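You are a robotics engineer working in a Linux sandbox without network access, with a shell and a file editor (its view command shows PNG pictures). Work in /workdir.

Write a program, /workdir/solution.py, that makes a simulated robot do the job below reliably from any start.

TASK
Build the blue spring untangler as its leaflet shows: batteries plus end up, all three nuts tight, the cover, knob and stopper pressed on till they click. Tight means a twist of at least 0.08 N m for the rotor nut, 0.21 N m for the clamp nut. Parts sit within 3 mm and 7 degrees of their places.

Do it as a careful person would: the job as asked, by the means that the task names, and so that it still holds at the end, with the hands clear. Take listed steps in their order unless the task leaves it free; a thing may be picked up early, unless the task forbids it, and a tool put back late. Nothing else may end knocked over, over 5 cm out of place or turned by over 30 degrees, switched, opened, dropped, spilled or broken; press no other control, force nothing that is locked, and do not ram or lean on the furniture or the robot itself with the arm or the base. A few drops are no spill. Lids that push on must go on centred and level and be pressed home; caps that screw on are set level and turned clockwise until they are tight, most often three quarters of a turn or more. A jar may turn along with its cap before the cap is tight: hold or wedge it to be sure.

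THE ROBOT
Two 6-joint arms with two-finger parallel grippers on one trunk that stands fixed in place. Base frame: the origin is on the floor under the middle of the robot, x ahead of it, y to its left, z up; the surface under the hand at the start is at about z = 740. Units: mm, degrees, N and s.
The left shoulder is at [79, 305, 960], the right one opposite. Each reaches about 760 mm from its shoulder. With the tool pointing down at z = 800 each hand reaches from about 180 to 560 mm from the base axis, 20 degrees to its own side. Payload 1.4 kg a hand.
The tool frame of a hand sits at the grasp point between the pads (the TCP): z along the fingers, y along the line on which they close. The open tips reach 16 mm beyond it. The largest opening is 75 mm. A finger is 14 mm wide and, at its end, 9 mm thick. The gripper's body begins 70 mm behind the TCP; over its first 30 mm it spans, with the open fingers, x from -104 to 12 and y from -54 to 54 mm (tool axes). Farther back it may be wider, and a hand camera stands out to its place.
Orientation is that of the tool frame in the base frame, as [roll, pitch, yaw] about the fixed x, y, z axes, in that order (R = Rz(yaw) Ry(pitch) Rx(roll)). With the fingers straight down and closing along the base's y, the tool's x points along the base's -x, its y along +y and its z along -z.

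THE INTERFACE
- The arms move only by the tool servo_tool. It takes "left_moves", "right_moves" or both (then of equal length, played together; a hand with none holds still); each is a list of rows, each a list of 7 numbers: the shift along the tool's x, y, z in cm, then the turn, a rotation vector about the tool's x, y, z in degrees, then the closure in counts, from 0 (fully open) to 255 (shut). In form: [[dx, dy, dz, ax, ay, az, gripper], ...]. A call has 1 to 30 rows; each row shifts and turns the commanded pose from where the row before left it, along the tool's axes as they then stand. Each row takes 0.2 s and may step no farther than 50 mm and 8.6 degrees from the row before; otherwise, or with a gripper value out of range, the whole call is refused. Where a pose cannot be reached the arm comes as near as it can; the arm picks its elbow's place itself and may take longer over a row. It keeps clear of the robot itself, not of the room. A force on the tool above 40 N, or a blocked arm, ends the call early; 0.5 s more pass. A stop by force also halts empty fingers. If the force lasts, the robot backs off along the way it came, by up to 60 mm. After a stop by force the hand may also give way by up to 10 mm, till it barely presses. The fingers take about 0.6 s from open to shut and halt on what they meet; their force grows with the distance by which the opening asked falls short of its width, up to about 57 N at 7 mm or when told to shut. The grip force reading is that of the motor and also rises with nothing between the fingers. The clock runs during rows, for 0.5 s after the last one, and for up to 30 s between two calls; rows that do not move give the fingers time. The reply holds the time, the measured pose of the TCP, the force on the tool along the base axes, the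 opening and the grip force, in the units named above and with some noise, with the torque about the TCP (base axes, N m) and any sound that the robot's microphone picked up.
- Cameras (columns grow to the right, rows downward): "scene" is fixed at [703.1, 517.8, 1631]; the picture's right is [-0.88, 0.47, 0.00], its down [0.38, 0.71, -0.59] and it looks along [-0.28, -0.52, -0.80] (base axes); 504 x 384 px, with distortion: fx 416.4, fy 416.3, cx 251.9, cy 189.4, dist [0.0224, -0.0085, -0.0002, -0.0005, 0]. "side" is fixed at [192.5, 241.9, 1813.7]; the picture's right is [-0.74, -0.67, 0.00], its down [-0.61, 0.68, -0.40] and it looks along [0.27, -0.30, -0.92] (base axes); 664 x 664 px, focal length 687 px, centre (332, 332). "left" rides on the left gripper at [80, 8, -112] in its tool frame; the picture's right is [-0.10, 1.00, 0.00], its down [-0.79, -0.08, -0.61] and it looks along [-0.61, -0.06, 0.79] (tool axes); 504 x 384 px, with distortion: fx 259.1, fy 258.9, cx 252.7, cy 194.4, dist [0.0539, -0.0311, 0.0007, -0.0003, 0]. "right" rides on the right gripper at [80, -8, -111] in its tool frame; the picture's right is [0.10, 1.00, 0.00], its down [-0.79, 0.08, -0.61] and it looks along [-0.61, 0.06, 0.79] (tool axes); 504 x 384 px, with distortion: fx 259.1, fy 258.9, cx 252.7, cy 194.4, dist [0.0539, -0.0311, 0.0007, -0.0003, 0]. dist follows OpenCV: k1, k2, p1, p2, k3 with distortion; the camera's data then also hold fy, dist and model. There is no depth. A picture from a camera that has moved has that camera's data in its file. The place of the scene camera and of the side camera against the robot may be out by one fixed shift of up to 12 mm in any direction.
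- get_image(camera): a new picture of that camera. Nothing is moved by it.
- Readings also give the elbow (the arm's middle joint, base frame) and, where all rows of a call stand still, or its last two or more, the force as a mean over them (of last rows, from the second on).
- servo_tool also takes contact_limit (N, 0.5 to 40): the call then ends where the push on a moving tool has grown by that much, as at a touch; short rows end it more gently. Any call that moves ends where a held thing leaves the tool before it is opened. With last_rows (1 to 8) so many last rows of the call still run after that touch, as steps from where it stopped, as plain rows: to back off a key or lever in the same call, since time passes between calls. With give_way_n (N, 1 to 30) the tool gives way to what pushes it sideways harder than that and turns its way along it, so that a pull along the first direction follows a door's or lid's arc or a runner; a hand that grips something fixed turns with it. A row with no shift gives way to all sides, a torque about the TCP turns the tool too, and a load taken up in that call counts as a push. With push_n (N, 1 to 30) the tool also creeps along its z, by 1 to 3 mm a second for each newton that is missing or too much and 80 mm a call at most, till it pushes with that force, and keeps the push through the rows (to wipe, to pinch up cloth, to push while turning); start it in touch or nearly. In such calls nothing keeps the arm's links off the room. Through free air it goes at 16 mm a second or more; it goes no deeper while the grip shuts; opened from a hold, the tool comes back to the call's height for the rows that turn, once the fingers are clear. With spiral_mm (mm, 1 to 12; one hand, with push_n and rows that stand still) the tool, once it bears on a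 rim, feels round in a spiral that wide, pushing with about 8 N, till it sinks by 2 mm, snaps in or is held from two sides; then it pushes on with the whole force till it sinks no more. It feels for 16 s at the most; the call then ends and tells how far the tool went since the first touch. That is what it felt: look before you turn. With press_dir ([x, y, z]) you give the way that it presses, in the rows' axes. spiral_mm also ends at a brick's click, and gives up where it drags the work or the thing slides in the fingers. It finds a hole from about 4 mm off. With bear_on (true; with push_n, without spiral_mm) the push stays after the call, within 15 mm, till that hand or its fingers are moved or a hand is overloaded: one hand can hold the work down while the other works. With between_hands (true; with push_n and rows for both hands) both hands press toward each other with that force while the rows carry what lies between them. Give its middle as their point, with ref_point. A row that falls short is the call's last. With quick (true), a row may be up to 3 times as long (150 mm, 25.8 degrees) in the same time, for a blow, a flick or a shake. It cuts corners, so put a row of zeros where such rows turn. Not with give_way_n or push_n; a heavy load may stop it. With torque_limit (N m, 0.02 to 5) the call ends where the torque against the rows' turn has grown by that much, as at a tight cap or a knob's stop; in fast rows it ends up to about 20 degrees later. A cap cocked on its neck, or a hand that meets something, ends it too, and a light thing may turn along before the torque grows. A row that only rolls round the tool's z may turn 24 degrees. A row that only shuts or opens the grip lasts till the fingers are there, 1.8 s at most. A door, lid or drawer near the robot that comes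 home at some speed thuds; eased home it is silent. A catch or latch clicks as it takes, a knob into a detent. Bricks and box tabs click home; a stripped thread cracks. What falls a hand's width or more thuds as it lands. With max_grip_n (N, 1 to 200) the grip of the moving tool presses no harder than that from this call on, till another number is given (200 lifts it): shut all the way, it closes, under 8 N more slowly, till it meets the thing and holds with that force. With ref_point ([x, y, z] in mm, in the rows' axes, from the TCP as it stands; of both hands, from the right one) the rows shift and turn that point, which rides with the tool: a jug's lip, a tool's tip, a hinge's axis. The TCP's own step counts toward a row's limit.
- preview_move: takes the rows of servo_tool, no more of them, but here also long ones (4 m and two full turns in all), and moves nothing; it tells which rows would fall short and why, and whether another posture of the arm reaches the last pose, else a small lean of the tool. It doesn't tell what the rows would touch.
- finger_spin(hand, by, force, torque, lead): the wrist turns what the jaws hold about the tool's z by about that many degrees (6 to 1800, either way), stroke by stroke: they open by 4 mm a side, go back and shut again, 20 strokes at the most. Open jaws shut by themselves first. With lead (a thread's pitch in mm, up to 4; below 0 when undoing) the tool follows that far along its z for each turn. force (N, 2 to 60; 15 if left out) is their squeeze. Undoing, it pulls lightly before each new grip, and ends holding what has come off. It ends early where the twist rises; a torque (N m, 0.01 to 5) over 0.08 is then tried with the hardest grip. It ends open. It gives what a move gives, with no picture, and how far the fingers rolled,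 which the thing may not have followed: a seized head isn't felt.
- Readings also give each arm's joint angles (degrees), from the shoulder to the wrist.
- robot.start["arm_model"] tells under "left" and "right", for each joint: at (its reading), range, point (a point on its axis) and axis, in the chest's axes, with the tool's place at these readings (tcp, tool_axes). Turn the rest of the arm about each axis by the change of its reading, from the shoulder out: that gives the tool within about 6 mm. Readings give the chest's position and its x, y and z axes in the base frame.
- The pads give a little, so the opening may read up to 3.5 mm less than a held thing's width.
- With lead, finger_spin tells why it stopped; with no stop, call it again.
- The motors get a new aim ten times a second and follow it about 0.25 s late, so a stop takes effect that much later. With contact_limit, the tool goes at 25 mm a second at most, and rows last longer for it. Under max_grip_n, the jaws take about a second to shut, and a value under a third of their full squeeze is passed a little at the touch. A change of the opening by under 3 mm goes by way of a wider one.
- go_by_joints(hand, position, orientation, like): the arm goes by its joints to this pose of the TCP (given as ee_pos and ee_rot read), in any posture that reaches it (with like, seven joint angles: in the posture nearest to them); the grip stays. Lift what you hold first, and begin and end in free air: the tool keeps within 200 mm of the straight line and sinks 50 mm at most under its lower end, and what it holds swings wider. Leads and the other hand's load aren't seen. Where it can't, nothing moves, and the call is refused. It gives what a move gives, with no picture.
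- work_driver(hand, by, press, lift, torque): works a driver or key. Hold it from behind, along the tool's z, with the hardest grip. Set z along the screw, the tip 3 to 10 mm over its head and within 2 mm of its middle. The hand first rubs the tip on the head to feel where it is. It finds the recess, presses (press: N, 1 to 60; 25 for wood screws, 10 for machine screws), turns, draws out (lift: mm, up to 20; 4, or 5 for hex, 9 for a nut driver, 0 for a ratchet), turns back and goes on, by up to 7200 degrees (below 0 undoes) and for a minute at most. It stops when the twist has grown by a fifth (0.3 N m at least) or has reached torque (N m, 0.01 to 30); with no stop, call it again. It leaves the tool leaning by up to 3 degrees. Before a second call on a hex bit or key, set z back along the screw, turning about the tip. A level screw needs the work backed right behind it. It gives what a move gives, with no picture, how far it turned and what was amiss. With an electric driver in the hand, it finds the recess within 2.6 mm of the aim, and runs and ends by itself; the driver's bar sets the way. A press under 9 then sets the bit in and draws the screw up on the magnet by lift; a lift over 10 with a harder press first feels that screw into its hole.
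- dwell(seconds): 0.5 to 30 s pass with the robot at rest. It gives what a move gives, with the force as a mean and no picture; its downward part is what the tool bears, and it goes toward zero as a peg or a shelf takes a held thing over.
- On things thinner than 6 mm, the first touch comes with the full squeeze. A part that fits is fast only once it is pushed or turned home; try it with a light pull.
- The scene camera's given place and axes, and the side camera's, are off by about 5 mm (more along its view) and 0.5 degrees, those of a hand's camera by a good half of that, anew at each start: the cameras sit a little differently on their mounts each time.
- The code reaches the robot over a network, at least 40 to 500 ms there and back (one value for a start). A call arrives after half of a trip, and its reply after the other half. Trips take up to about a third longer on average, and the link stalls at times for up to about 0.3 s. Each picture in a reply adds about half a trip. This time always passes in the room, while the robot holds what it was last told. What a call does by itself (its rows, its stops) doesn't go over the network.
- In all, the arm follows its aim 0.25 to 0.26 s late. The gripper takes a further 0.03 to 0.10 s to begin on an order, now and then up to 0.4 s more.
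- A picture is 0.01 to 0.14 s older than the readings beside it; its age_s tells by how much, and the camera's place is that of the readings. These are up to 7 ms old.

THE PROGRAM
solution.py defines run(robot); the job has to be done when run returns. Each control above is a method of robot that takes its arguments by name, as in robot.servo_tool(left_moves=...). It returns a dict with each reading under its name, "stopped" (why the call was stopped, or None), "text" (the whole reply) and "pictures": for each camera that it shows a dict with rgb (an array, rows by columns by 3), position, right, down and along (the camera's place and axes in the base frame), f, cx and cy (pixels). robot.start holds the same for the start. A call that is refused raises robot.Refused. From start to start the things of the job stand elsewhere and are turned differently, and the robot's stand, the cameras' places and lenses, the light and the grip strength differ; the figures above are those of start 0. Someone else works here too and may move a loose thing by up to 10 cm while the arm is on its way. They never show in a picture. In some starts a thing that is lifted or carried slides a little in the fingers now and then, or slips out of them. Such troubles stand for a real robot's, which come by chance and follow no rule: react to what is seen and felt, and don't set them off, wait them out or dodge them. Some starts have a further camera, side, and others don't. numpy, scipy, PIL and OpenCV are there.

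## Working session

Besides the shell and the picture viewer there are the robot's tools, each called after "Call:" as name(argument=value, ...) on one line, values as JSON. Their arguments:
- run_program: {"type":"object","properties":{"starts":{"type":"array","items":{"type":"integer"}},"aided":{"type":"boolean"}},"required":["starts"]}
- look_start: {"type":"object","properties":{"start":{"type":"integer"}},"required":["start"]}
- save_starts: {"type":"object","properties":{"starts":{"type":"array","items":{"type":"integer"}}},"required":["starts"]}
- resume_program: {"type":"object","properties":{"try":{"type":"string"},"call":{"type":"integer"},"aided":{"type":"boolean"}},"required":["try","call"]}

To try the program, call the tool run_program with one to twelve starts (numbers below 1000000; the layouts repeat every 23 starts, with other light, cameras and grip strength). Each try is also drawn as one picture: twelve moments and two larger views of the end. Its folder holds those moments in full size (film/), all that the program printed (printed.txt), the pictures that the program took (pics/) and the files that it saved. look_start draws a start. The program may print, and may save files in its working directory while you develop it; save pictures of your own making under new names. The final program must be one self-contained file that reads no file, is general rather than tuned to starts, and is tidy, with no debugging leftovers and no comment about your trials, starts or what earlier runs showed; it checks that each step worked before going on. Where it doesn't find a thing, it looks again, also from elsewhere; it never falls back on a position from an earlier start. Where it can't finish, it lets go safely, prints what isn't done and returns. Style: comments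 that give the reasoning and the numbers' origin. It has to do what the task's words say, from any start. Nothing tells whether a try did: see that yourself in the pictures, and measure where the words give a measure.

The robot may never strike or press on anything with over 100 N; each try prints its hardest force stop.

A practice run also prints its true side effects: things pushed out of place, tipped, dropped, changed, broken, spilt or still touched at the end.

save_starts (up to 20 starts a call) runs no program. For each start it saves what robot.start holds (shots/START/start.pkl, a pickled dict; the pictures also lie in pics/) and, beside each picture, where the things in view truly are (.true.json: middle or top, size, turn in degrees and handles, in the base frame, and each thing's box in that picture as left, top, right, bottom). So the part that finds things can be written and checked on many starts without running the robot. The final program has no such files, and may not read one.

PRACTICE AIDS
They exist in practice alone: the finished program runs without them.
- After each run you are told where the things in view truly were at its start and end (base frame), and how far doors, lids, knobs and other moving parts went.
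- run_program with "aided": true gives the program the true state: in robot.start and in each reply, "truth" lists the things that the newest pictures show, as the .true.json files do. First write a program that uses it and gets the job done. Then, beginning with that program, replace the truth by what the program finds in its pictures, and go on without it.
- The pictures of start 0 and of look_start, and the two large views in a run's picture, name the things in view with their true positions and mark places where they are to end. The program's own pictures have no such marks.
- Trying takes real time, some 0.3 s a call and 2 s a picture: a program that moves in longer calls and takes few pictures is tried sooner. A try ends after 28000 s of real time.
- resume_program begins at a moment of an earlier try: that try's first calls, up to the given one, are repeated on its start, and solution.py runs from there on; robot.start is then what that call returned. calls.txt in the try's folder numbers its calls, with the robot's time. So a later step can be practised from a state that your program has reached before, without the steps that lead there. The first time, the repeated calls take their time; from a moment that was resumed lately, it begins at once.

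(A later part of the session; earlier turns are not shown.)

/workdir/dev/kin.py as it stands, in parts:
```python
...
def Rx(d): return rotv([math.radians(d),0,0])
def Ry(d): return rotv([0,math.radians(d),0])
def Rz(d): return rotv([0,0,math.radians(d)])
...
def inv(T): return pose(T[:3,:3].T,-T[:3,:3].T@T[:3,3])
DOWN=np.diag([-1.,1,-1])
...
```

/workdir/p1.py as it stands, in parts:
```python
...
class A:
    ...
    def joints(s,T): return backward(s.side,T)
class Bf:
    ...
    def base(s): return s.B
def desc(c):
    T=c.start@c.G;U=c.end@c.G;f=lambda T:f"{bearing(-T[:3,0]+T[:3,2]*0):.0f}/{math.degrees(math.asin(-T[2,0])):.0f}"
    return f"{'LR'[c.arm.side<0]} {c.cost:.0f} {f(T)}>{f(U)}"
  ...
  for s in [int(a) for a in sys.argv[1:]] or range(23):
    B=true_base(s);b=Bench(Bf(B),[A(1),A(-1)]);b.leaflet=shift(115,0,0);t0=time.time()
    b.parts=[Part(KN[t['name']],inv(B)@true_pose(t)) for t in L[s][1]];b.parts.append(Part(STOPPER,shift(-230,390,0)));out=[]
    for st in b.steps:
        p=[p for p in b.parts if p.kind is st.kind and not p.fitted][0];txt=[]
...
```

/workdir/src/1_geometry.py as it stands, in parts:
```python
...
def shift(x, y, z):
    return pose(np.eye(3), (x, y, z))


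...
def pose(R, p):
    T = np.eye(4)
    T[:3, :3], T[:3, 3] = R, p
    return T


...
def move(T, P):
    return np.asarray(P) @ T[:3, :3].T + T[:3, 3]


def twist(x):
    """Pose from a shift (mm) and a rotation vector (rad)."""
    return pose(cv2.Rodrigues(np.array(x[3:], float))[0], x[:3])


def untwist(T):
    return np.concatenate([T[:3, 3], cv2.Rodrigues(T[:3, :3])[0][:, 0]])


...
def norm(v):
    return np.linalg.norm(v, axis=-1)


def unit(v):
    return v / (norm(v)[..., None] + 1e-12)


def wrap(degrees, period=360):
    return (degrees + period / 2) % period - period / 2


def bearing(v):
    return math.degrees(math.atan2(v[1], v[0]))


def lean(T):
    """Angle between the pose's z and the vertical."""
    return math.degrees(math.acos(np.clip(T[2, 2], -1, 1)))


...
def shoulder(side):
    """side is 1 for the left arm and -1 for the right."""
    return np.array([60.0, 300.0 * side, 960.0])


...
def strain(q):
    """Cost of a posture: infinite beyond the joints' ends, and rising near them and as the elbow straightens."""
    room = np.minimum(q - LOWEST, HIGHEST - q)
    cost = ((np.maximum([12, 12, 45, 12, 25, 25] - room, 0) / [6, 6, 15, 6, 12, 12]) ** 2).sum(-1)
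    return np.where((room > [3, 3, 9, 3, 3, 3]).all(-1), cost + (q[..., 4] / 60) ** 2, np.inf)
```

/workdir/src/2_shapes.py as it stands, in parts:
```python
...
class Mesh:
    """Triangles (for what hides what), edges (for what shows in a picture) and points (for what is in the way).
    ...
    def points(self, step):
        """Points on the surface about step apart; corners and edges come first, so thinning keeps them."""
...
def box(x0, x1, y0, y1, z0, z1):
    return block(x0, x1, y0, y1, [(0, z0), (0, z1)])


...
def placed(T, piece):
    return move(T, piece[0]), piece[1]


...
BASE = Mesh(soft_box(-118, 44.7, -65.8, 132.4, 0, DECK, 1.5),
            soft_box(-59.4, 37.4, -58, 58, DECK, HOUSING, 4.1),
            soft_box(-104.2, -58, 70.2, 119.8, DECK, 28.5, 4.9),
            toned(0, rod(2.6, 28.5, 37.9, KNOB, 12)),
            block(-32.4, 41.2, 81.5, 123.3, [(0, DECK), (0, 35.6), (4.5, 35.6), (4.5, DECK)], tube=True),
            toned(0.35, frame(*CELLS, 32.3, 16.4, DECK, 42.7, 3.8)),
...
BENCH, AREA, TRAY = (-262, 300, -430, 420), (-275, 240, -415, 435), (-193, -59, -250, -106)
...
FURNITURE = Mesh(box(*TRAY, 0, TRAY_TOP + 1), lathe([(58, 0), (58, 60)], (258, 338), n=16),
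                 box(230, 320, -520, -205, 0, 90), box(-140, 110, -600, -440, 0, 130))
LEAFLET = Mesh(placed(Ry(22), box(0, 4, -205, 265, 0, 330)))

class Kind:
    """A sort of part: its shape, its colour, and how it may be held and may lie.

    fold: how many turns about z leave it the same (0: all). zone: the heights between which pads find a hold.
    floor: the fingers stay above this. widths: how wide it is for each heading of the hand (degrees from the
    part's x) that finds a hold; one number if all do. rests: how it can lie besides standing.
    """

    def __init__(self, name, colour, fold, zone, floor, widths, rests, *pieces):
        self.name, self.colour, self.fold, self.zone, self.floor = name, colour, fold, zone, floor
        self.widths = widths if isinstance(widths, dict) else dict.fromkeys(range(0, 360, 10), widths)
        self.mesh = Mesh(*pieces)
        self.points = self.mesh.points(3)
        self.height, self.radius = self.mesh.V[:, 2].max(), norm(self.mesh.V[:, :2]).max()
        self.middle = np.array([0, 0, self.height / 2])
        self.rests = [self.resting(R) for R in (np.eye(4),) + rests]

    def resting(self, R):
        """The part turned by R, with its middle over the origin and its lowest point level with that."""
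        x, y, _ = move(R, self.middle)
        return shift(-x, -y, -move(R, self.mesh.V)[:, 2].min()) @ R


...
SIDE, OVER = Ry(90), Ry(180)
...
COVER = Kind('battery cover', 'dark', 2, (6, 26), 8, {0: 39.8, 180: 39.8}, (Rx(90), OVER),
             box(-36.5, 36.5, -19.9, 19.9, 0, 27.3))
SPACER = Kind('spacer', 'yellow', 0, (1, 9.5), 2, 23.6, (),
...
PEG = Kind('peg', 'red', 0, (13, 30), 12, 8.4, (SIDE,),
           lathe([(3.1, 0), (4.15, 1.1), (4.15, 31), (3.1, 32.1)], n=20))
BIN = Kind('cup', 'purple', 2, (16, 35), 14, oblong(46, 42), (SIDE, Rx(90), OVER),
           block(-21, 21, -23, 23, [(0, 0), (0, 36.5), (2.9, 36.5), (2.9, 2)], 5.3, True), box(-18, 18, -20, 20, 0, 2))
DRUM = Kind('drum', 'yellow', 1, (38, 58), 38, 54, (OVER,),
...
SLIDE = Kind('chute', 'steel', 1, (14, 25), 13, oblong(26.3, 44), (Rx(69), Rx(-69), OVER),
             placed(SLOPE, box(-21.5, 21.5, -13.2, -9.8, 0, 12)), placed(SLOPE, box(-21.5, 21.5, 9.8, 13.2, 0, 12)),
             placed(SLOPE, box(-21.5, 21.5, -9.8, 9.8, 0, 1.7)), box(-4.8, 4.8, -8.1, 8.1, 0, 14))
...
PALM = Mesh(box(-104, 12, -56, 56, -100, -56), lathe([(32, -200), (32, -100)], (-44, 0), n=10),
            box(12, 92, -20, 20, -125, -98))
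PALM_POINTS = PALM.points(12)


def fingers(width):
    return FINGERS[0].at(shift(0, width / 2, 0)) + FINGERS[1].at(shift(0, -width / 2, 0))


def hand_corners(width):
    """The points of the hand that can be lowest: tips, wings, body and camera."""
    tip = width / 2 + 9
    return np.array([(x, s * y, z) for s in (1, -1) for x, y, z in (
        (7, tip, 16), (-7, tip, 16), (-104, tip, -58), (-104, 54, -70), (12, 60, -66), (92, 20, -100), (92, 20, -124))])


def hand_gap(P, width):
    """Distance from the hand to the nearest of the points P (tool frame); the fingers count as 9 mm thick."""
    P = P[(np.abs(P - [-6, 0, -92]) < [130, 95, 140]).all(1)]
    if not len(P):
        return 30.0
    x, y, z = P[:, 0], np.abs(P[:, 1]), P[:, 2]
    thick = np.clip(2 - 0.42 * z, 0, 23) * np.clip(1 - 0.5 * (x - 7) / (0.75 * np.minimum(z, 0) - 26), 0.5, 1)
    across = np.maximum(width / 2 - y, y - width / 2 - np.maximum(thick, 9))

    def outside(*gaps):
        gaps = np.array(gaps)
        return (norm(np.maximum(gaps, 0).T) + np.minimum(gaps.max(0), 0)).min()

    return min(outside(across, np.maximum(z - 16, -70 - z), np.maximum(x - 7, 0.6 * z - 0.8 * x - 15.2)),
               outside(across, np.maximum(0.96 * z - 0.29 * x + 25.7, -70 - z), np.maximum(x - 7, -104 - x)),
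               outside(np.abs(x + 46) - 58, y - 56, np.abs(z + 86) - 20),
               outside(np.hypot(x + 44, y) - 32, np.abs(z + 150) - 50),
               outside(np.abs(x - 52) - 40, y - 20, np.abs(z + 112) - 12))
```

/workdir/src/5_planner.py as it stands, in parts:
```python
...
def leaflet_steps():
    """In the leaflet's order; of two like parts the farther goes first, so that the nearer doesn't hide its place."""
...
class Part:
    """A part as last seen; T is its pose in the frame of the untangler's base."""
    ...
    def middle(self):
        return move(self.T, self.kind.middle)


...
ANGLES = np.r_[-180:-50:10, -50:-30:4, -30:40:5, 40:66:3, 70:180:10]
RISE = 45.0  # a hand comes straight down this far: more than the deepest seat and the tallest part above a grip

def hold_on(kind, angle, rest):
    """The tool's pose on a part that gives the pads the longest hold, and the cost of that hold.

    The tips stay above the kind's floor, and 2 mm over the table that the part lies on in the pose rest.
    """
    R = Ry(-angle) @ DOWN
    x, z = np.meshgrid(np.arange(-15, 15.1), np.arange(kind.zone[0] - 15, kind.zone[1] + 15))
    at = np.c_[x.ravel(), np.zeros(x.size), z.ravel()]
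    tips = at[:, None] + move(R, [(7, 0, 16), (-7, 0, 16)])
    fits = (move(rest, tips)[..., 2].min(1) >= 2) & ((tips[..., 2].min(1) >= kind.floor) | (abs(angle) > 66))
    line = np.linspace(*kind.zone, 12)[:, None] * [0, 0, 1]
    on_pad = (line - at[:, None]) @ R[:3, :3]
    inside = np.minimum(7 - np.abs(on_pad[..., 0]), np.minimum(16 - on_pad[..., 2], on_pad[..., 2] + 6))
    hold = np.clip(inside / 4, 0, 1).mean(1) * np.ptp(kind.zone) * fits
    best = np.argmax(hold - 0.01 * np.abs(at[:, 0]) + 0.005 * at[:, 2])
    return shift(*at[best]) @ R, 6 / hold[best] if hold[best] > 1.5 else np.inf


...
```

View /workdir/v/a.png

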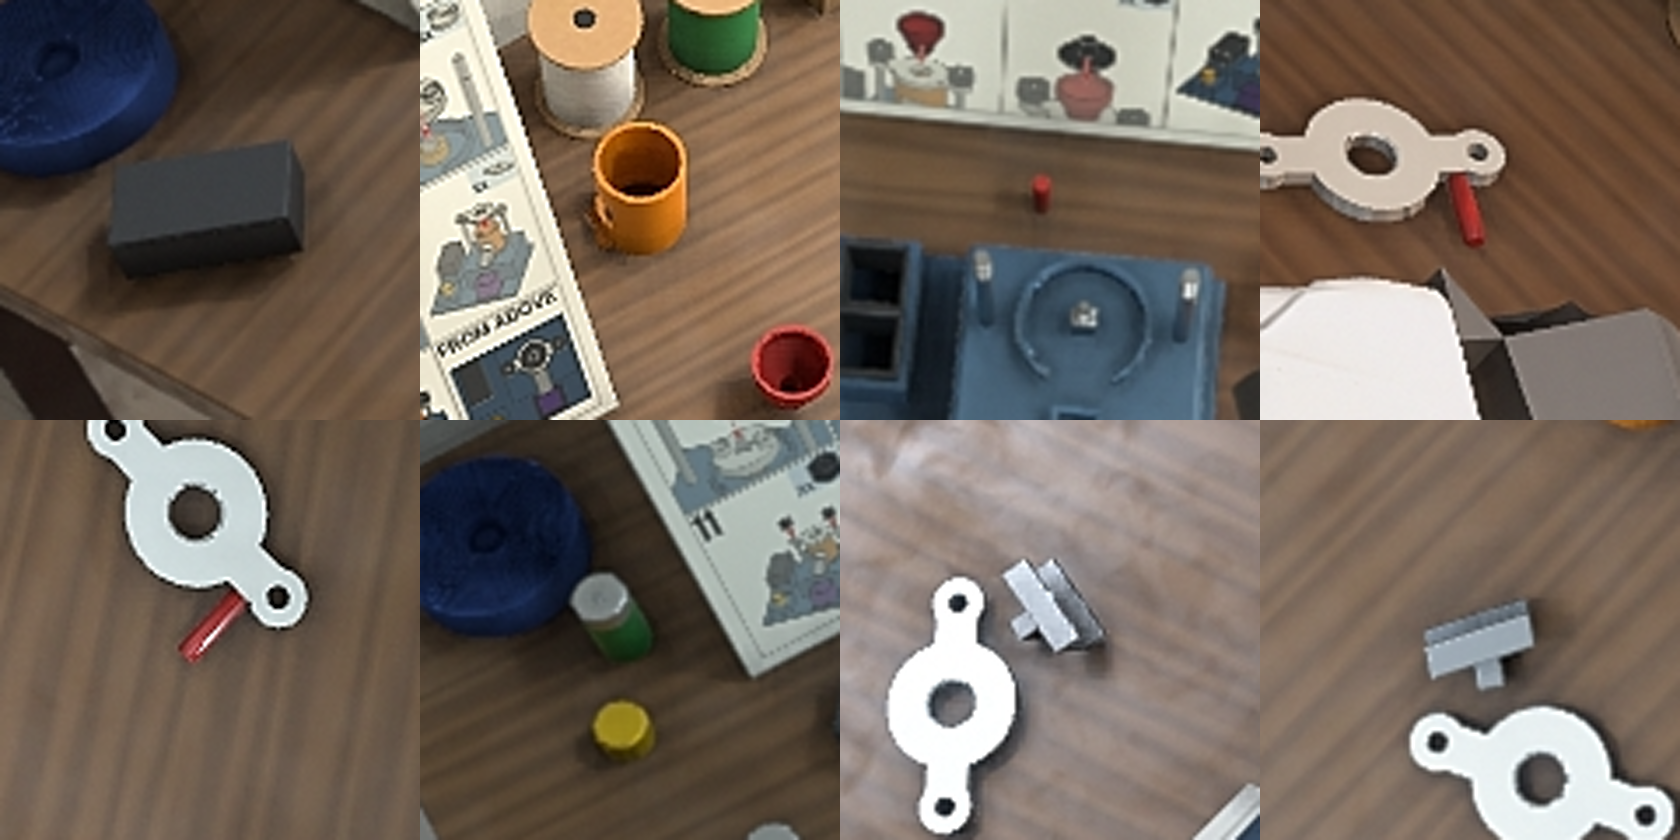

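```bash
cd /workdir; python - <<'EOF'
s=open('src/5_planner.py').read()
head=s[:s.index("def hold_on(")]
s=head+'''def holds(kind, angle, rest):
    """Tool poses on a part at this angle, the longest hold first, and what each costs.

    The tips stay above the kind's floor, and 2 mm over the table that the part lies on in the pose rest.
    """
    R = Ry(-angle) @ DOWN
    x, z = np.meshgrid(np.arange(-18, 18.1), np.arange(kind.zone[0] - 15, kind.zone[1] + 15))
    at = np.c_[x.ravel(), np.zeros(x.size), z.ravel()]
    tips = at[:, None] + move(R, [(7, 0, 16), (-7, 0, 16)])
    at = at[(move(rest, tips)[..., 2].min(1) >= 2) & ((tips[..., 2].min(1) >= kind.floor) | (abs(angle) > 66))]
    on_pad = (np.linspace(*kind.zone, 12)[:, None] * [0, 0, 1] - at[:, None]) @ R[:3, :3]
    inside = np.minimum(7 - np.abs(on_pad[..., 0]), np.minimum(16 - on_pad[..., 2], on_pad[..., 2] + 6))
    hold = np.clip(inside / 4, 0, 1).mean(1) * np.ptp(kind.zone)
    order = np.argsort(0.01 * np.abs(at[:, 0]) - 0.005 * at[:, 2] - hold)[:(hold > 1.5).sum()]
    G = np.tile(R, (len(order), 1, 1))
    G[:, :3, 3] = at[order]
    return G, 6 / np.maximum(hold[order], 1)


class Grips:
    """Every grip that a part offers as it lies: the fingers must close nearly level.

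    G is the tool's pose on the held part and reach its pose before the fingers close. They differ only for
    the makeshift grips, which are drawn at random: off centre, with the tips alone, or askew so that the
    closing fingers turn the part into line.
    """

    known = {}

    def __init__(self, kind, T, makeshift=False):
        rest, rows, rng = kind.resting(pose(T[:3, :3], 0)), [], np.random.default_rng(0)
        for heading, width in kind.widths.items():
            seen_as = rest @ Rz(heading)
            if abs(seen_as[2, 1]) > 0.08 + 0.05 * (kind is SLIDE):
                continue
            for k in np.flatnonzero((seen_as @ Ry(-ANGLES))[:, 2, 2] > 0.45):
                key = kind.name, k, tuple(np.round(seen_as[2] * [10, 10, 10, 1]))
                if key not in self.known:
                    self.known[key] = holds(kind, ANGLES[k], seen_as)
                if len(self.known[key][1]):
                    rows.append((heading, k, width, *self.known[key]))
        grips = [(Rz(heading) @ G[0],) * 2 + (heading * 100 + k, width, width, cost[0]) for heading, k, width, G, cost in rows]
        for _ in range(4000 * makeshift * bool(rows)):
            heading, k, width, G, cost = rows[rng.integers(len(rows))]
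            i, (along, yaw, roll) = int(len(cost) * rng.random() ** 2), rng.uniform(-1, 1, 3)
            held = Rz(heading) @ shift(along * kind.flat, 0, 0) @ G[i]
            yaw *= 5 if len(kind.widths) > 6 and lean(T) < 10 else 30
            roll *= 20 * (kind.radius < 15) * rng.integers(2)
            pivot = pose(rest[:3, :3].T, move(held, [0, 0, 9]))
            skew = pivot @ Rz(yaw) @ twist(np.r_[0, 0, 0, move(inv(pivot) @ held, [0, 1, 0])[[1, 0, 2]] * 0]) @ inv(pivot)
            ahead = unit(np.cross(held[:3, 1], rest[2, :3]))
            skew = skew @ shift(*pivot[:3, 3]) @ twist(np.r_[0, 0, 0, ahead * math.radians(roll)]) @ shift(*-pivot[:3, 3])
            askew = math.radians(math.hypot(yaw * (abs(yaw) > 5 or len(kind.widths) <= 6), roll))
            grips.append((held, skew @ held, 0, width, (width + 18 * math.sin(askew)) / math.cos(askew),
                          2 + cost[i] + 12 * askew + along ** 2))
        grips = grips or [(np.eye(4), np.eye(4), 0, 0, 0, np.inf)]
        self.G, self.reach, self.key, self.width, self.span, self.cost = (np.array(c) for c in zip(*grips))

    def only(self, rows):
        other = copy.copy(self)
        other.__dict__ = {name: column[rows] for name, column in vars(self).items()}
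        return other


class Site:
    """What each grip G costs an arm with the part at each of the poses; the way is checked only when asked.

    Pairs of a pose and a grip with the same key put the hand in the same place.
    """

    def __init__(self, arm, kind, poses, G, widths, obstacles, keys=None):
        self.arm, self.kind, self.poses, self.obstacles = arm, kind, np.reshape(poses, (-1, 4, 4)), obstacles
        shape = len(self.poses), len(G)
        _, first, slot = np.unique(np.arange(np.prod(shape)) if keys is None else keys, True, True)
        self.pose, grip = np.unravel_index(first, shape)
        self.slot, self.width, self.tools = slot.reshape(shape), widths[grip], self.poses[self.pose] @ G[grip]
        self.opening, self.cost = np.full(len(first), np.nan), strain(arm.joints(self.tools))
        k = np.flatnonzero(np.isfinite(self.cost))
        height = self.tools[k, 2]
        body = (height[:, :3] @ HAND_CORNERS.T).min(1) + height[:, 3] - TABLE
        tips = 16 * height[:, 2] - np.abs(height[:, 0]) * 7 - np.abs(height[:, 1]) * (self.width[k] / 2 + 12) + height[:, 3]
        # at 10 degrees of tilt a push straight down puts no moment on the soft wrist
        tilt = np.degrees(np.arcsin(-height[:, 0]))
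        self.cost[k] = (np.maximum(self.cost[k], strain(arm.joints(up(RISE) @ self.tools[k]))) + ((tilt - 10) / 30) ** 2
                        + np.where((body < 3) | (tips < TABLE + 1), np.inf, crowding(body / 3)))

    def check(self, k):
        """Choose the opening that leaves most room on the way straight down, and add the cost of what it leaves."""
        to_tool, width = inv(self.tools[k]), self.width[k]
        way = np.arange(0, RISE + 1, 9)[:, None, None] * self.tools[k, 2, :3]
        own = move(to_tool @ self.poses[self.pose[k]], self.kind.points)
        best, self.opening[k] = 0, 0
        if width < 69 and hand_gap((own - way).reshape(-1, 3), width + 4) > 0.2:
            P = move(to_tool, self.obstacles)
            P = (P[(np.abs(P - [-6, 0, -92]) < [135, 90, 160]).all(1)] - way).reshape(-1, 3)
            for play in (8, 5, 3):
                opening = min(width + 2 * play, 74)
                room = min(hand_gap(P, opening), play)
                if room > best:
                    best, self.opening[k] = room, opening
                if room >= play - 3 or room < play - 14:
                    break
        self.cost[k] += crowding(best) if best > 0.5 else np.inf

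    def cheapest(self, extra, count=1):
        """The grips that cost least here, with what each costs besides."""
        while True:
            total = self.cost[self.slot[0]] + extra
            rows = [k for k in np.argsort(total)[:count] if total[k] < 60]
            fresh = [k for k in self.slot[0, rows] if np.isnan(self.opening[k])]
            if not fresh:
                return rows, total[rows]
            for k in fresh:
                self.check(k)


def crowding(room):
    """Cost of passing this close (mm); the hand's place is good to about 1.5 mm."""
    return (np.maximum(5.5 - room, 0) / 1.5) ** 2


class Carry:
    """The cheapest way for one arm to take a part from one site to another; cost is infinite if there is none."""

    def __init__(self, grips, start, end, worst, extra=0.0):
        self.cost, self.arm = np.inf, start.arm
        while True:
            total = grips.cost + start.cost[start.slot] + end.cost[end.slot] + extra
            k, grip = np.unravel_index(np.argmin(total), total.shape)
            a, b = start.slot[0, grip], end.slot[k, grip]
            if not total[k, grip] < worst:
                return
            if np.isnan(start.opening[a]):
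                start.check(a)
            elif np.isnan(end.opening[b]):
                end.check(b)
            else:
                break
        self.cost, self.G, self.reach, self.width = total[k, grip], grips.G[grip], grips.reach[grip], grips.width[grip]
        self.start, self.end, self.opening, self.release = start.poses[0], end.poses[k], start.opening[a], end.opening[b]


def symmetries(kind):
    return np.arange(0, 360, 360 // kind.fold if kind.fold else 10)


class Bench:
    """Everything on the table, and the search for ways to move the parts about on it."""

    FIXED = np.vstack([BASE.points(3.5), FURNITURE.points(7)])
    SHEET = LEAFLET.points(9)
    DIRECT = 15  # a dearer carry is worth setting the part down on the way

    def __init__(self, belief, arms):
        self.belief, self.arms, self.parts, self.steps = belief, arms, [], leaflet_steps()
        self.leaflet = LEAFLET_PLACE

    def world(self, T):
        return self.belief.base() @ T

    def obstacles(self, *without, parts=None):
        clouds = [self.FIXED, move(self.leaflet @ shift(-3, 0, 0), self.SHEET)]
        clouds += [part.points() for part in parts or self.parts if part not in without]
        return move(self.belief.base(), np.vstack(clouds))

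    def seat(self, step):
        """A seat that another part provides goes with that part as it was seen to lie, level."""
        if not step.on or not step.on.part:
            return step.seat
        T = step.on.part.T
        yaw = wrap(bearing(T[:, 0]), 180) if step.on.kind.fold else 0
        return shift(*T[:2, 3], 0) @ Rz(yaw) @ step.seat

    def sites(self, part, T, grips, obstacles):
        """For each arm, the site where the part is taken up; grips like those that went wrong cost more."""
        sites = [Site(arm, part.kind, self.world(T), grips.reach, grips.span, obstacles) for arm in self.arms]
        for site in sites:
            for tool in part.tried:
                site.cost += 6 * np.exp(-norm((site.tools - tool)[:, :3].reshape(-1, 12) * ([5, 5, 5, 0.05] * 3)))
        return sites

    def ends(self, kind, T, grips, obstacles, turns):
        keys = (turns[:, None] * 100 + grips.key) % 36000
        return [Site(arm, kind, self.world(T) @ Rz(turns), grips.G, grips.width, obstacles, keys) for arm in self.arms]

    @staticmethod
    def carry(grips, starts, ends, worst):
        best = None
        for start, end in zip(starts, ends):
            way = Carry(grips, start, end, worst)
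            if way.cost < worst:
                best, worst = way, way.cost
        return best

    def taking(self, part, obstacles):
        """What it costs at best to take the part up where it lies."""
        grips = Grips(part.kind, part.T)
        return min(min(site.cheapest(grips.cost)[1], default=np.inf) for site in self.sites(part, part.T, grips, obstacles))

    def spots(self, part, obstacles):
        """Free places on the table: the easiest, and the easiest for the left arm, the right, and both."""
        x, y = np.meshgrid(np.arange(BENCH[0] + 30, 120, 12), np.arange(BENCH[2] + 50, BENCH[3] - 50, 12))
        grid = np.c_[x.ravel(), y.ravel(), np.zeros(x.size)]
        free = np.ones((450, 550), np.uint8)
        cells = np.clip((move(inv(self.belief.base()), obstacles)[:, :2] + (350, 550)) // 2, 0, (449, 549)).astype(int)
        free[cells[:, 0], cells[:, 1]] = 0
        cells = ((grid[:, :2] + (350, 550)) // 2).astype(int)
        room = cv2.distanceTransform(free, cv2.DIST_L2, 3)[cells[:, 0], cells[:, 1]] * 2 - part.kind.radius
        reach = np.array([norm(move(self.belief.base(), grid)[:, :2] - shoulder(arm.side)[:2]) for arm in self.arms])
        cost = (np.maximum(45 - room, 0) / 10) ** 2 + np.where((room < 12) | (norm(grid - part.T[:3, 3]) < 5), np.inf, 0)
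        found = []
        for distance in (reach.min(0), *reach, reach.max(0)):
            k = np.argmin(cost + ((distance - 390) / 60) ** 2)
            if np.isfinite(cost[k]):
                found.append(shift(*grid[k]))
                cost[norm(grid - grid[k]) < 40] = np.inf
        return found

    def detour(self, part, T, seat, obstacles, worst):
        """The first carry of the best way that stands the part on a free spot and goes on from there to the seat."""
        kind, best, stands = part.kind, None, [np.eye(4)]
        grips, standing = Grips(kind, T), Grips(kind, np.eye(4))
        starts, seats = self.sites(part, T, grips, obstacles), self.ends(kind, seat, standing, obstacles, symmetries(kind))
        if lean(T) > 10:
            # the hand can't tilt through quite a right angle, but a part let go leaning by 7 degrees stands up
            stands.append(kind.resting(twist(np.r_[0, 0, 0, unit(np.cross(T[2, :3], [0, 0, 1])) * math.radians(7)])))
        for spot in self.spots(part, obstacles):
            there = self.sites(Part(kind, spot), spot, standing, obstacles) if kind.fold == 0 else None
            for stand in stands:
                turns = symmetries(kind) if lean(stand) < 1 else np.array([0])
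                for yaw in (0,) if len(turns) > 6 else range(0, 360 // len(turns), 20):
                    then = spot @ Rz(yaw)
                    onward = self.carry(standing, there or self.sites(Part(kind, then), then, standing, obstacles),
                                        seats, worst - 1)
                    first = onward and self.carry(grips, starts, self.ends(kind, then @ stand, grips, obstacles, turns),
                                                  worst - onward.cost)
                    if first:
                        best, worst = first, first.cost + onward.cost
            if worst < 7:
                break
        return best

    def aside(self, part, obstacles, worst=60):
        """A carry to an easy spot by whatever grip is to be had; the part stays lying as it lies.

        One that lies on its side is laid so that the hand can come at it from both ends.
        """
        best, rest = None, part.kind.resting(pose(part.T[:3, :3], 0))
        grips = Grips(part.kind, part.T, makeshift=True)
        poses = np.array([self.world(spot) @ Rz(yaw) @ rest
                          for spot in self.spots(part, obstacles) for yaw in range(0, 360, 15)]).reshape(-1, 4, 4)
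        for start in self.sites(part, part.T, grips, obstacles) if len(poses) else ():
            rows = start.cheapest(grips.cost, 8)[0]
            if rows:
                few = grips.only(rows)
                out = unit(poses[:, :2, 3] - shoulder(start.arm.side)[:2])
                way = Carry(few, self.sites(part, part.T, few, obstacles)[self.arms.index(start.arm)],
                            Site(start.arm, part.kind, poses, few.G, few.width, obstacles), worst,
                            4 * ((poses[:, :2, 2] * out).sum(1)[:, None] - 0.4 * (lean(rest) > 10)) ** 2)
                if way.cost < worst:
                    best, worst = way, way.cost
        return best

    def burden(self, part):
        """A loose part that stands on this one or hangs over it."""
        mine = part.points()
        for other in self.parts:
            if other is not part and not other.fitted and norm(other.T[:2, 3] - part.T[:2, 3]) < 100:
                gap = other.points()[::2, None] - mine[::2]
                if np.any((norm(gap[..., :2]) < 2.5) & (gap[..., 2] > 0)) and other.middle()[2] > part.middle()[2] + 6:
                    return other
        return None

    def plan(self, part, step):
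        """The next carry on the way to this step: the part to carry, the carry, and whether it ends in the seat."""
        kind, obstacles, seat, above = part.kind, self.obstacles(part), self.seat(step), self.burden(part)
        if above:
            return above, self.aside(above, self.obstacles(above)), False
        ways = []
        for T in [part.T] + [part.T @ up(kind.height) @ OVER] * (kind is PEG and lean(part.T) > 10):
            grips = Grips(kind, T)
            direct = self.carry(grips, self.sites(part, T, grips, obstacles),
                                self.ends(kind, seat, grips, obstacles, symmetries(kind)), 45)
            if direct and direct.cost < self.DIRECT:
                return part, direct, True
            first = self.detour(part, T, seat, obstacles, direct.cost - 3 if direct else 45)
            ways += [(first, False)] if first else [(direct, True)] if direct else []
        if ways:
            return part, *min(ways, key=lambda way: way[0].cost)
        way = self.aside(part, obstacles)
        if way is None:
            for other in sorted(self.parts, key=lambda other: norm(other.T[:3, 3] - part.T[:3, 3]))[1:4]:
                if not other.fitted and self.aside(part, self.obstacles(part, other)):
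                    return other, self.aside(other, self.obstacles(other)), False
        return part, way, False

    def hemmed_in(self):
        """A loose part that would be much harder to take once the steps before its own are done."""
        built, loose = [], [part for part in self.parts if not part.fitted]
        for step in self.steps:
            for part in loose if not step.part else ():
                if part.kind is step.kind and norm(part.T[:2, 3]) < 200:
                    if self.taking(part, self.obstacles(parts=built)) > self.taking(part, self.obstacles(part)) + 5:
                        return part
            built.append(step.part or Part(step.kind, step.seat))
        return None
'''
s=s.replace('''            pivot = pose(rest[:3, :3].T, move(held, [0, 0, 9]))
            skew = pivot @ Rz(yaw) @ twist(np.r_[0, 0, 0, move(inv(pivot) @ held, [0, 1, 0])[[1, 0, 2]] * 0]) @ inv(pivot)
            ahead = unit(np.cross(held[:3, 1], rest[2, :3]))
            skew = skew @ shift(*pivot[:3, 3]) @ twist(np.r_[0, 0, 0, ahead * math.radians(roll)]) @ shift(*-pivot[:3, 3])
''','''            pivot = pose(np.c_[np.cross(held[:3, 1], rest[2, :3]), held[:3, 1], rest[2, :3]], move(held, [0, 0, 9]))
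            skew = pivot @ Rz(yaw) @ Rx(roll) @ np.linalg.inv(pivot)
''')
s=s.replace("parts or self.parts","(self.parts if parts is None else parts)")
open('src/5_planner.py','w').write(s)
s=open('src/2_shapes.py').read()
a=s.index("def hand_corners");b=s.index("def hand_gap")
s=s[:a].rstrip()+"\n\n\n"+s[b:]
s=s.replace("PALM_POINTS = PALM.points(12)\n","""PALM_POINTS = PALM.points(12)
# besides the tips, these can be lowest: the fingers' wings, the body and the camera
HAND_CORNERS = np.array([(x, s * y, z) for s in (1, -1) for x, y, z in (
    (-104, 45, -58), (-104, 54, -70), (12, 58, -66), (92, 20, -100), (92, 20, -124))])
""")
s=s.replace("def __init__(self, name, colour, fold, zone, floor, widths, rests, *pieces):","def __init__(self, name, colour, fold, zone, floor, widths, rests, *pieces, flat=0):")
s=s.replace("self.name, self.colour, self.fold, self.zone, self.floor = name, colour, fold, zone, floor","self.name, self.colour, self.fold, self.zone, self.floor, self.flat = name, colour, fold, zone, floor, flat")
s=s.replace("rests: how it can lie besides standing.","rests: how it can lie besides standing.\n    flat: how far from its middle a flat side still gives a hold.")
s=s.replace("box(-36.5, 36.5, -19.9, 19.9, 0, 27.3))","box(-36.5, 36.5, -19.9, 19.9, 0, 27.3), flat=28)").replace("box(-18, 18, -20, 20, 0, 2))","box(-18, 18, -20, 20, 0, 2), flat=10)")
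s=s.replace("""LEAFLET = Mesh(placed(Ry(22), box(0, 4, -205, 265, 0, 330)))""","""LEAFLET, LEAFLET_PLACE = Mesh(placed(Ry(22), box(0, 4, -205, 205, 0, 330))), shift(118, 35, 0)""")
open('src/2_shapes.py','w').write(s)
s=open('p1.py').read()
s=s.replace("b.leaflet=shift(115,0,0);","").replace("shift(-230,390,0)","shift(-250,-400,0)")
s=s[:s.index("    for st in b.steps:")]+'''    def do(p,c):
        p.T=inv(B)@c.end
        if lean(p.T)<10: p.T=shift(*p.T[:2,3],0)@Rz(bearing(p.T[:,0]))
    for k in range(4):
        p=b.hemmed_in()
        if p is None: break
        c=b.aside(p,b.obstacles(p));out.append(f'early {p.kind.name} '+(desc(c) if c else 'NONE'))
        if c is None: break
        do(p,c)
    for st in b.steps:
        p=min([p for p in b.parts if p.kind is st.kind and not p.fitted],key=lambda p:lean(p.T));txt=[]
        for k in range(5):
            o,c,final=b.plan(p,st)
            if c is None: txt.append(f'NONE at {p.T[:2,3]} r={min(norm((B@p.T)[:2,3]-shoulder(x)[:2]) for x in (1,-1)):.0f}');break
            txt.append(('' if o is p else o.kind.name+' ')+desc(c)+('' if np.allclose(c.G,c.reach) else ' skew%.0f'%np.degrees(norm(untwist(inv(c.G)@c.reach)[3:]))));do(o,c)
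            if final: break
        p.T=b.seat(st);p.fitted=True;st.part=p
        if len(txt)>1 or c is None or c.cost>12: out.append(f"{st.kind.name}: "+' | '.join(txt))
    print(s,B[:2,3],f'{time.time()-t0:.0f}s','; '.join(out),flush=True)
'''
open('p1.py','w').write(s)
EOF
(OMP_NUM_THREADS=1 python p1.py $(seq 0 2 22) > /tmp/a.txt &  OMP_NUM_THREADS=1 python p1.py $(seq 1 2 22) > /tmp/b.txt; wait); cat /tmp/a.txt /tmp/b.txt | sort -n
```

```text
0 [ 535.4 -145.5] 9s 
1 [585.4 -95.5] 26s peg: NONE at [77.6 27.5] r=646; chute: R 2 -94/30>90/30 | R 3 0/35>0/35
2 [ 535.4 -145.5] 14s rotor: L 12 -5/49>-10/49
3 [535.4   4.5] 23s battery cover: L 4 52/30>40/30 | L 3 40/43>0/43; clamp nut: R 16 67/49>97/49 skew13 | L 2 -23/30>-60/30
4 [535.4  54.5] 16s drum: R 1 -90/5>120/5 | L 1 -50/25>-50/25
5 [585.4  54.5] 23s peg: R 0 -8/15>10/15 | L 7 -60/52>-80/52; peg: NONE at [ 106.3 -317. ] r=633; plate: R 4 16/40>60/40 | L 4 50/40>-50/40
6 [535.4  54.5] 21s rotor: L 6 8/46>-0/46 | L 5 10/20>-70/20; drum: L 5 -51/52>-70/52 | L 1 90/25>-50/25
7 [535.4  54.5] 24s drum: R 2 3/35>20/35 | R 3 -80/40>60/40
8 [535.4 -45.5] 14s 
9 [535.4  54.5] 27s drum: R 3 -11/40>10/40 | R 3 -80/40>60/40
10 [535.4 -95.5] 27s early hopper R 2 -28/9>152/9; drum: R 2 -19/35>100/35 | R 1 -40/25>60/25
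11 [ 535.4 -145.5] 7s rotor: L 13 -5/52>-60/52
12 [535.4 254.5] 12s battery cover: L 11 38/55>-7/55 skew1 | L 3 -7/43>-0/43; drum: L 1 -40/25>30/25 | L 1 140/15>-60/15; chute: L 1 -134/10>90/10 | L 1 0/20>0/20
13 [535.4  54.5] 17s cup: L 1 10/25>-50/25 | L 1 40/20>-0/20
14 [535.4 254.5] 21s rotor: L 13 22/52>-60/52; chute: L 8 -30/41>-105/41 skew1 | R 3 75/31>110/-31 | L 1 20/20>0/20; plate: R 7 24/49>-10/49 | L 2 -60/20>40/20
15 [535.4  54.5] 18s 
16 [535.4  54.5] 20s drum: R 6 28/55>70/55 | L 1 -110/25>-50/25
17 [585.4 -95.5] 17s rotor: L 16 20/52>-10/52; chute: R 2 2/35>50/35 | R 1 -40/20>0/20
18 [ 535.4 -145.5] 23s early clamp nut R 8 5/30>50/30
19 [535.4 -45.5] 9s 
20 [535.4  54.5] 20s 
21 [535.4 -45.5] 16s chute: R 1 -49/5>90/5 | R 1 0/20>0/20; plate: hopper R 1 5/20>50/20 | R 3 -24/30>50/30
22 [535.4 -45.5] 17s plate: hopper R 1 17/15>-13/15 | R 3 -36/30>60/30
```

```bash
cd /workdir; ls; ls src dev; wc -l src/* dev/*.py; cat src/1_geometry.py
```

```text
basefits.pkl
basefits2.pkl
basefits3.pkl
closeups.pkl
colours.pkl
dev
fitbase.py
fitbase2.py
hand0.py
handfit.pkl
layouts.pkl
p1.py
partfits.pkl
partfits_old.pkl
parts0.py
pics
rp.py
runs
s1.py
s2.py
s3.py
s4.py
s5.py
s6.py
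s7.py
s8.py
shots
solution.py
src
start0
t1.py
t10.py
t11.py
t12.py
t13.py
t14.py
t15.py
t16.py
t17.py
t18.py
t19.py
t2.py
t20.py
t3.py
t4.py
t5.py
t6.py
t7.py
t8.pkl
t8.py
t9.py
v
views006.pkl
dev:
dbg.py
ex1.py
ex2.py
ex3.py
ex4.py
kin.py
shape.py
vis.py

src:
1_geometry.py
2_shapes.py
5_planner.py
  162 src/1_geometry.py
  259 src/2_shapes.py
  354 src/5_planner.py
   14 dev/dbg.py
   29 dev/ex1.py
   55 dev/ex2.py
   53 dev/ex3.py
   50 dev/ex4.py
   57 dev/kin.py
   20 dev/shape.py
  283 dev/vis.py
 1336 total
"""Build the spring untangler with two soft arms, guided by the two hand cameras.

The arms read their own pose some millimetres and degrees wrong, while the parts fit with about half a
millimetre to spare. So whatever matters is measured in pictures: shapes of the base, the parts and the
fingers are laid on the edges that a camera sees, and one Kalman filter keeps what that tells about the
arms and the part in hand. One hand works; the other looks on from the side, which gives the depth that
the working hand's camera lacks. Units: mm, degrees, N. Poses are 4 x 4 matrices in the robot's base frame.
"""
import copy
import math

import cv2
import numpy as np
from scipy.spatial.transform import Rotation

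TABLE = 740.0


class Setback(Exception):
    """Something did not go as planned; the step is to be taken up anew from what can be seen."""


# ---------------------------------------------------------------- poses

def spin(axis, degrees):
    a, i, j = np.radians(degrees), (axis + 1) % 3, (axis + 2) % 3
    T = np.zeros(np.shape(a) + (4, 4))
    T[..., axis, axis] = T[..., 3, 3] = 1
    T[..., i, i] = T[..., j, j] = np.cos(a)
    T[..., j, i], T[..., i, j] = np.sin(a), -np.sin(a)
    return T


def Rx(degrees):
    return spin(0, degrees)


def Ry(degrees):
    return spin(1, degrees)


def Rz(degrees):
    return spin(2, degrees)


def shift(x, y, z):
    return pose(np.eye(3), (x, y, z))


def up(z):
    return shift(0, 0, z)


def pose(R, p):
    T = np.eye(4)
    T[:3, :3], T[:3, 3] = R, p
    return T


def inv(T):
    return pose(T[:3, :3].T, -T[:3, :3].T @ T[:3, 3])


def move(T, P):
    return np.asarray(P) @ T[:3, :3].T + T[:3, 3]


def twist(x):
    """Pose from a shift (mm) and a rotation vector (rad)."""
    return pose(cv2.Rodrigues(np.array(x[3:], float))[0], x[:3])


def untwist(T):
    return np.concatenate([T[:3, 3], cv2.Rodrigues(T[:3, :3])[0][:, 0]])


def spread(mm, degrees):
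    """Covariance of a twist whose six errors are independent."""
    return np.diag(np.r_[np.ones(3) * mm, np.radians(np.ones(3) * degrees)] ** 2)


def norm(v):
    return np.linalg.norm(v, axis=-1)


def unit(v):
    return v / (norm(v)[..., None] + 1e-12)


def wrap(degrees, period=360):
    return (degrees + period / 2) % period - period / 2


def bearing(v):
    return math.degrees(math.atan2(v[1], v[0]))


def lean(T):
    """Angle between the pose's z and the vertical."""
    return math.degrees(math.acos(np.clip(T[2, 2], -1, 1)))


# ---------------------------------------------------------------- the arm's links
# Lengths and ranges are those of robot.start["arm_model"]. The six joints that move are, in this order:
# shoulder yaw, shoulder pitch, elbow, wrist pitch, wrist side tilt, roll.

DOWN = Ry(180)
UPPER_ARM, FOREARM = 264.0, math.hypot(245, 60)
STRAIGHT = math.degrees(math.atan2(60, 245))
LOWEST = np.array([-148, -88, STRAIGHT, -88, -88, -118])
HIGHEST = np.array([148, 118, 175, 88, 88, 118])
AXES = (2, 1, 1, 1, 0, 2)
LINKS = (np.eye(4), shift(20, 0, 0), up(264) @ Ry(-90), shift(245, 0, 60) @ Ry(-90), up(-74), np.eye(4))
TOOL = shift(-44, 0, -166.3) @ DOWN


def shoulder(side):
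    """side is 1 for the left arm and -1 for the right."""
    return np.array([60.0, 300.0 * side, 960.0])


def chain(side, q):
    """Frames of the six joints and of the tool."""
    frames = [shift(*shoulder(side))]
    for link, axis, angle in zip(LINKS, AXES, q):
        frames.append(frames[-1] @ link @ spin(axis, angle))
    return frames[1:] + [frames[-1] @ TOOL]


def forward(side, q):
    return chain(side, q)[-1]


def backward(side, T):
    """Joint angles (elbow up) for one tool pose or a stack of them; NaN where the arm is too short."""
    F = T @ inv(TOOL)
    W = F[..., :3, 3] - shoulder(side)
    yaw = np.degrees(np.arctan2(W[..., 1], W[..., 0]))
    M = Rz(-yaw) @ F
    pitch = np.arctan2(M[..., 0, 2], M[..., 2, 2])
    r, z = norm(W[..., :2]) - 20 + 74 * np.sin(pitch), W[..., 2] + 74 * np.cos(pitch)
    c = (r * r + z * z - UPPER_ARM ** 2 - FOREARM ** 2) / (2 * UPPER_ARM * FOREARM)
    bend = np.arccos(np.where(np.abs(c) <= 1, c, np.nan))
    upper = np.degrees(np.arctan2(r, z) - np.arctan2(FOREARM * np.sin(bend), UPPER_ARM + FOREARM * c))
    elbow = np.degrees(bend) + STRAIGHT
    return np.stack([yaw, upper, elbow, 180 + np.degrees(pitch) - upper - elbow,
                     -np.degrees(np.arcsin(np.clip(M[..., 1, 2], -1, 1))),
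                     np.degrees(np.arctan2(M[..., 1, 0], M[..., 1, 1]))], -1)


def jacobian(side, q, point):
    """Shift of a point that rides with the tool (mm) and turn of the tool (rad) per radian of each joint."""
    frames = chain(side, q)
    axes = np.array([F[:3, axis] for F, axis in zip(frames, AXES)])
    return np.vstack([np.cross(axes, point - np.array(frames)[:6, :3, 3]).T, axes.T])


def strain(q):
    """Cost of a posture: infinite beyond the joints' ends, and rising near them and as the elbow straightens."""
    room = np.minimum(q - LOWEST, HIGHEST - q)
    cost = ((np.maximum([12, 12, 45, 12, 25, 25] - room, 0) / [6, 6, 15, 6, 12, 12]) ** 2).sum(-1)
    return np.where((room > [3, 3, 9, 3, 3, 3]).all(-1), cost + (q[..., 4] / 60) ** 2, np.inf)
```

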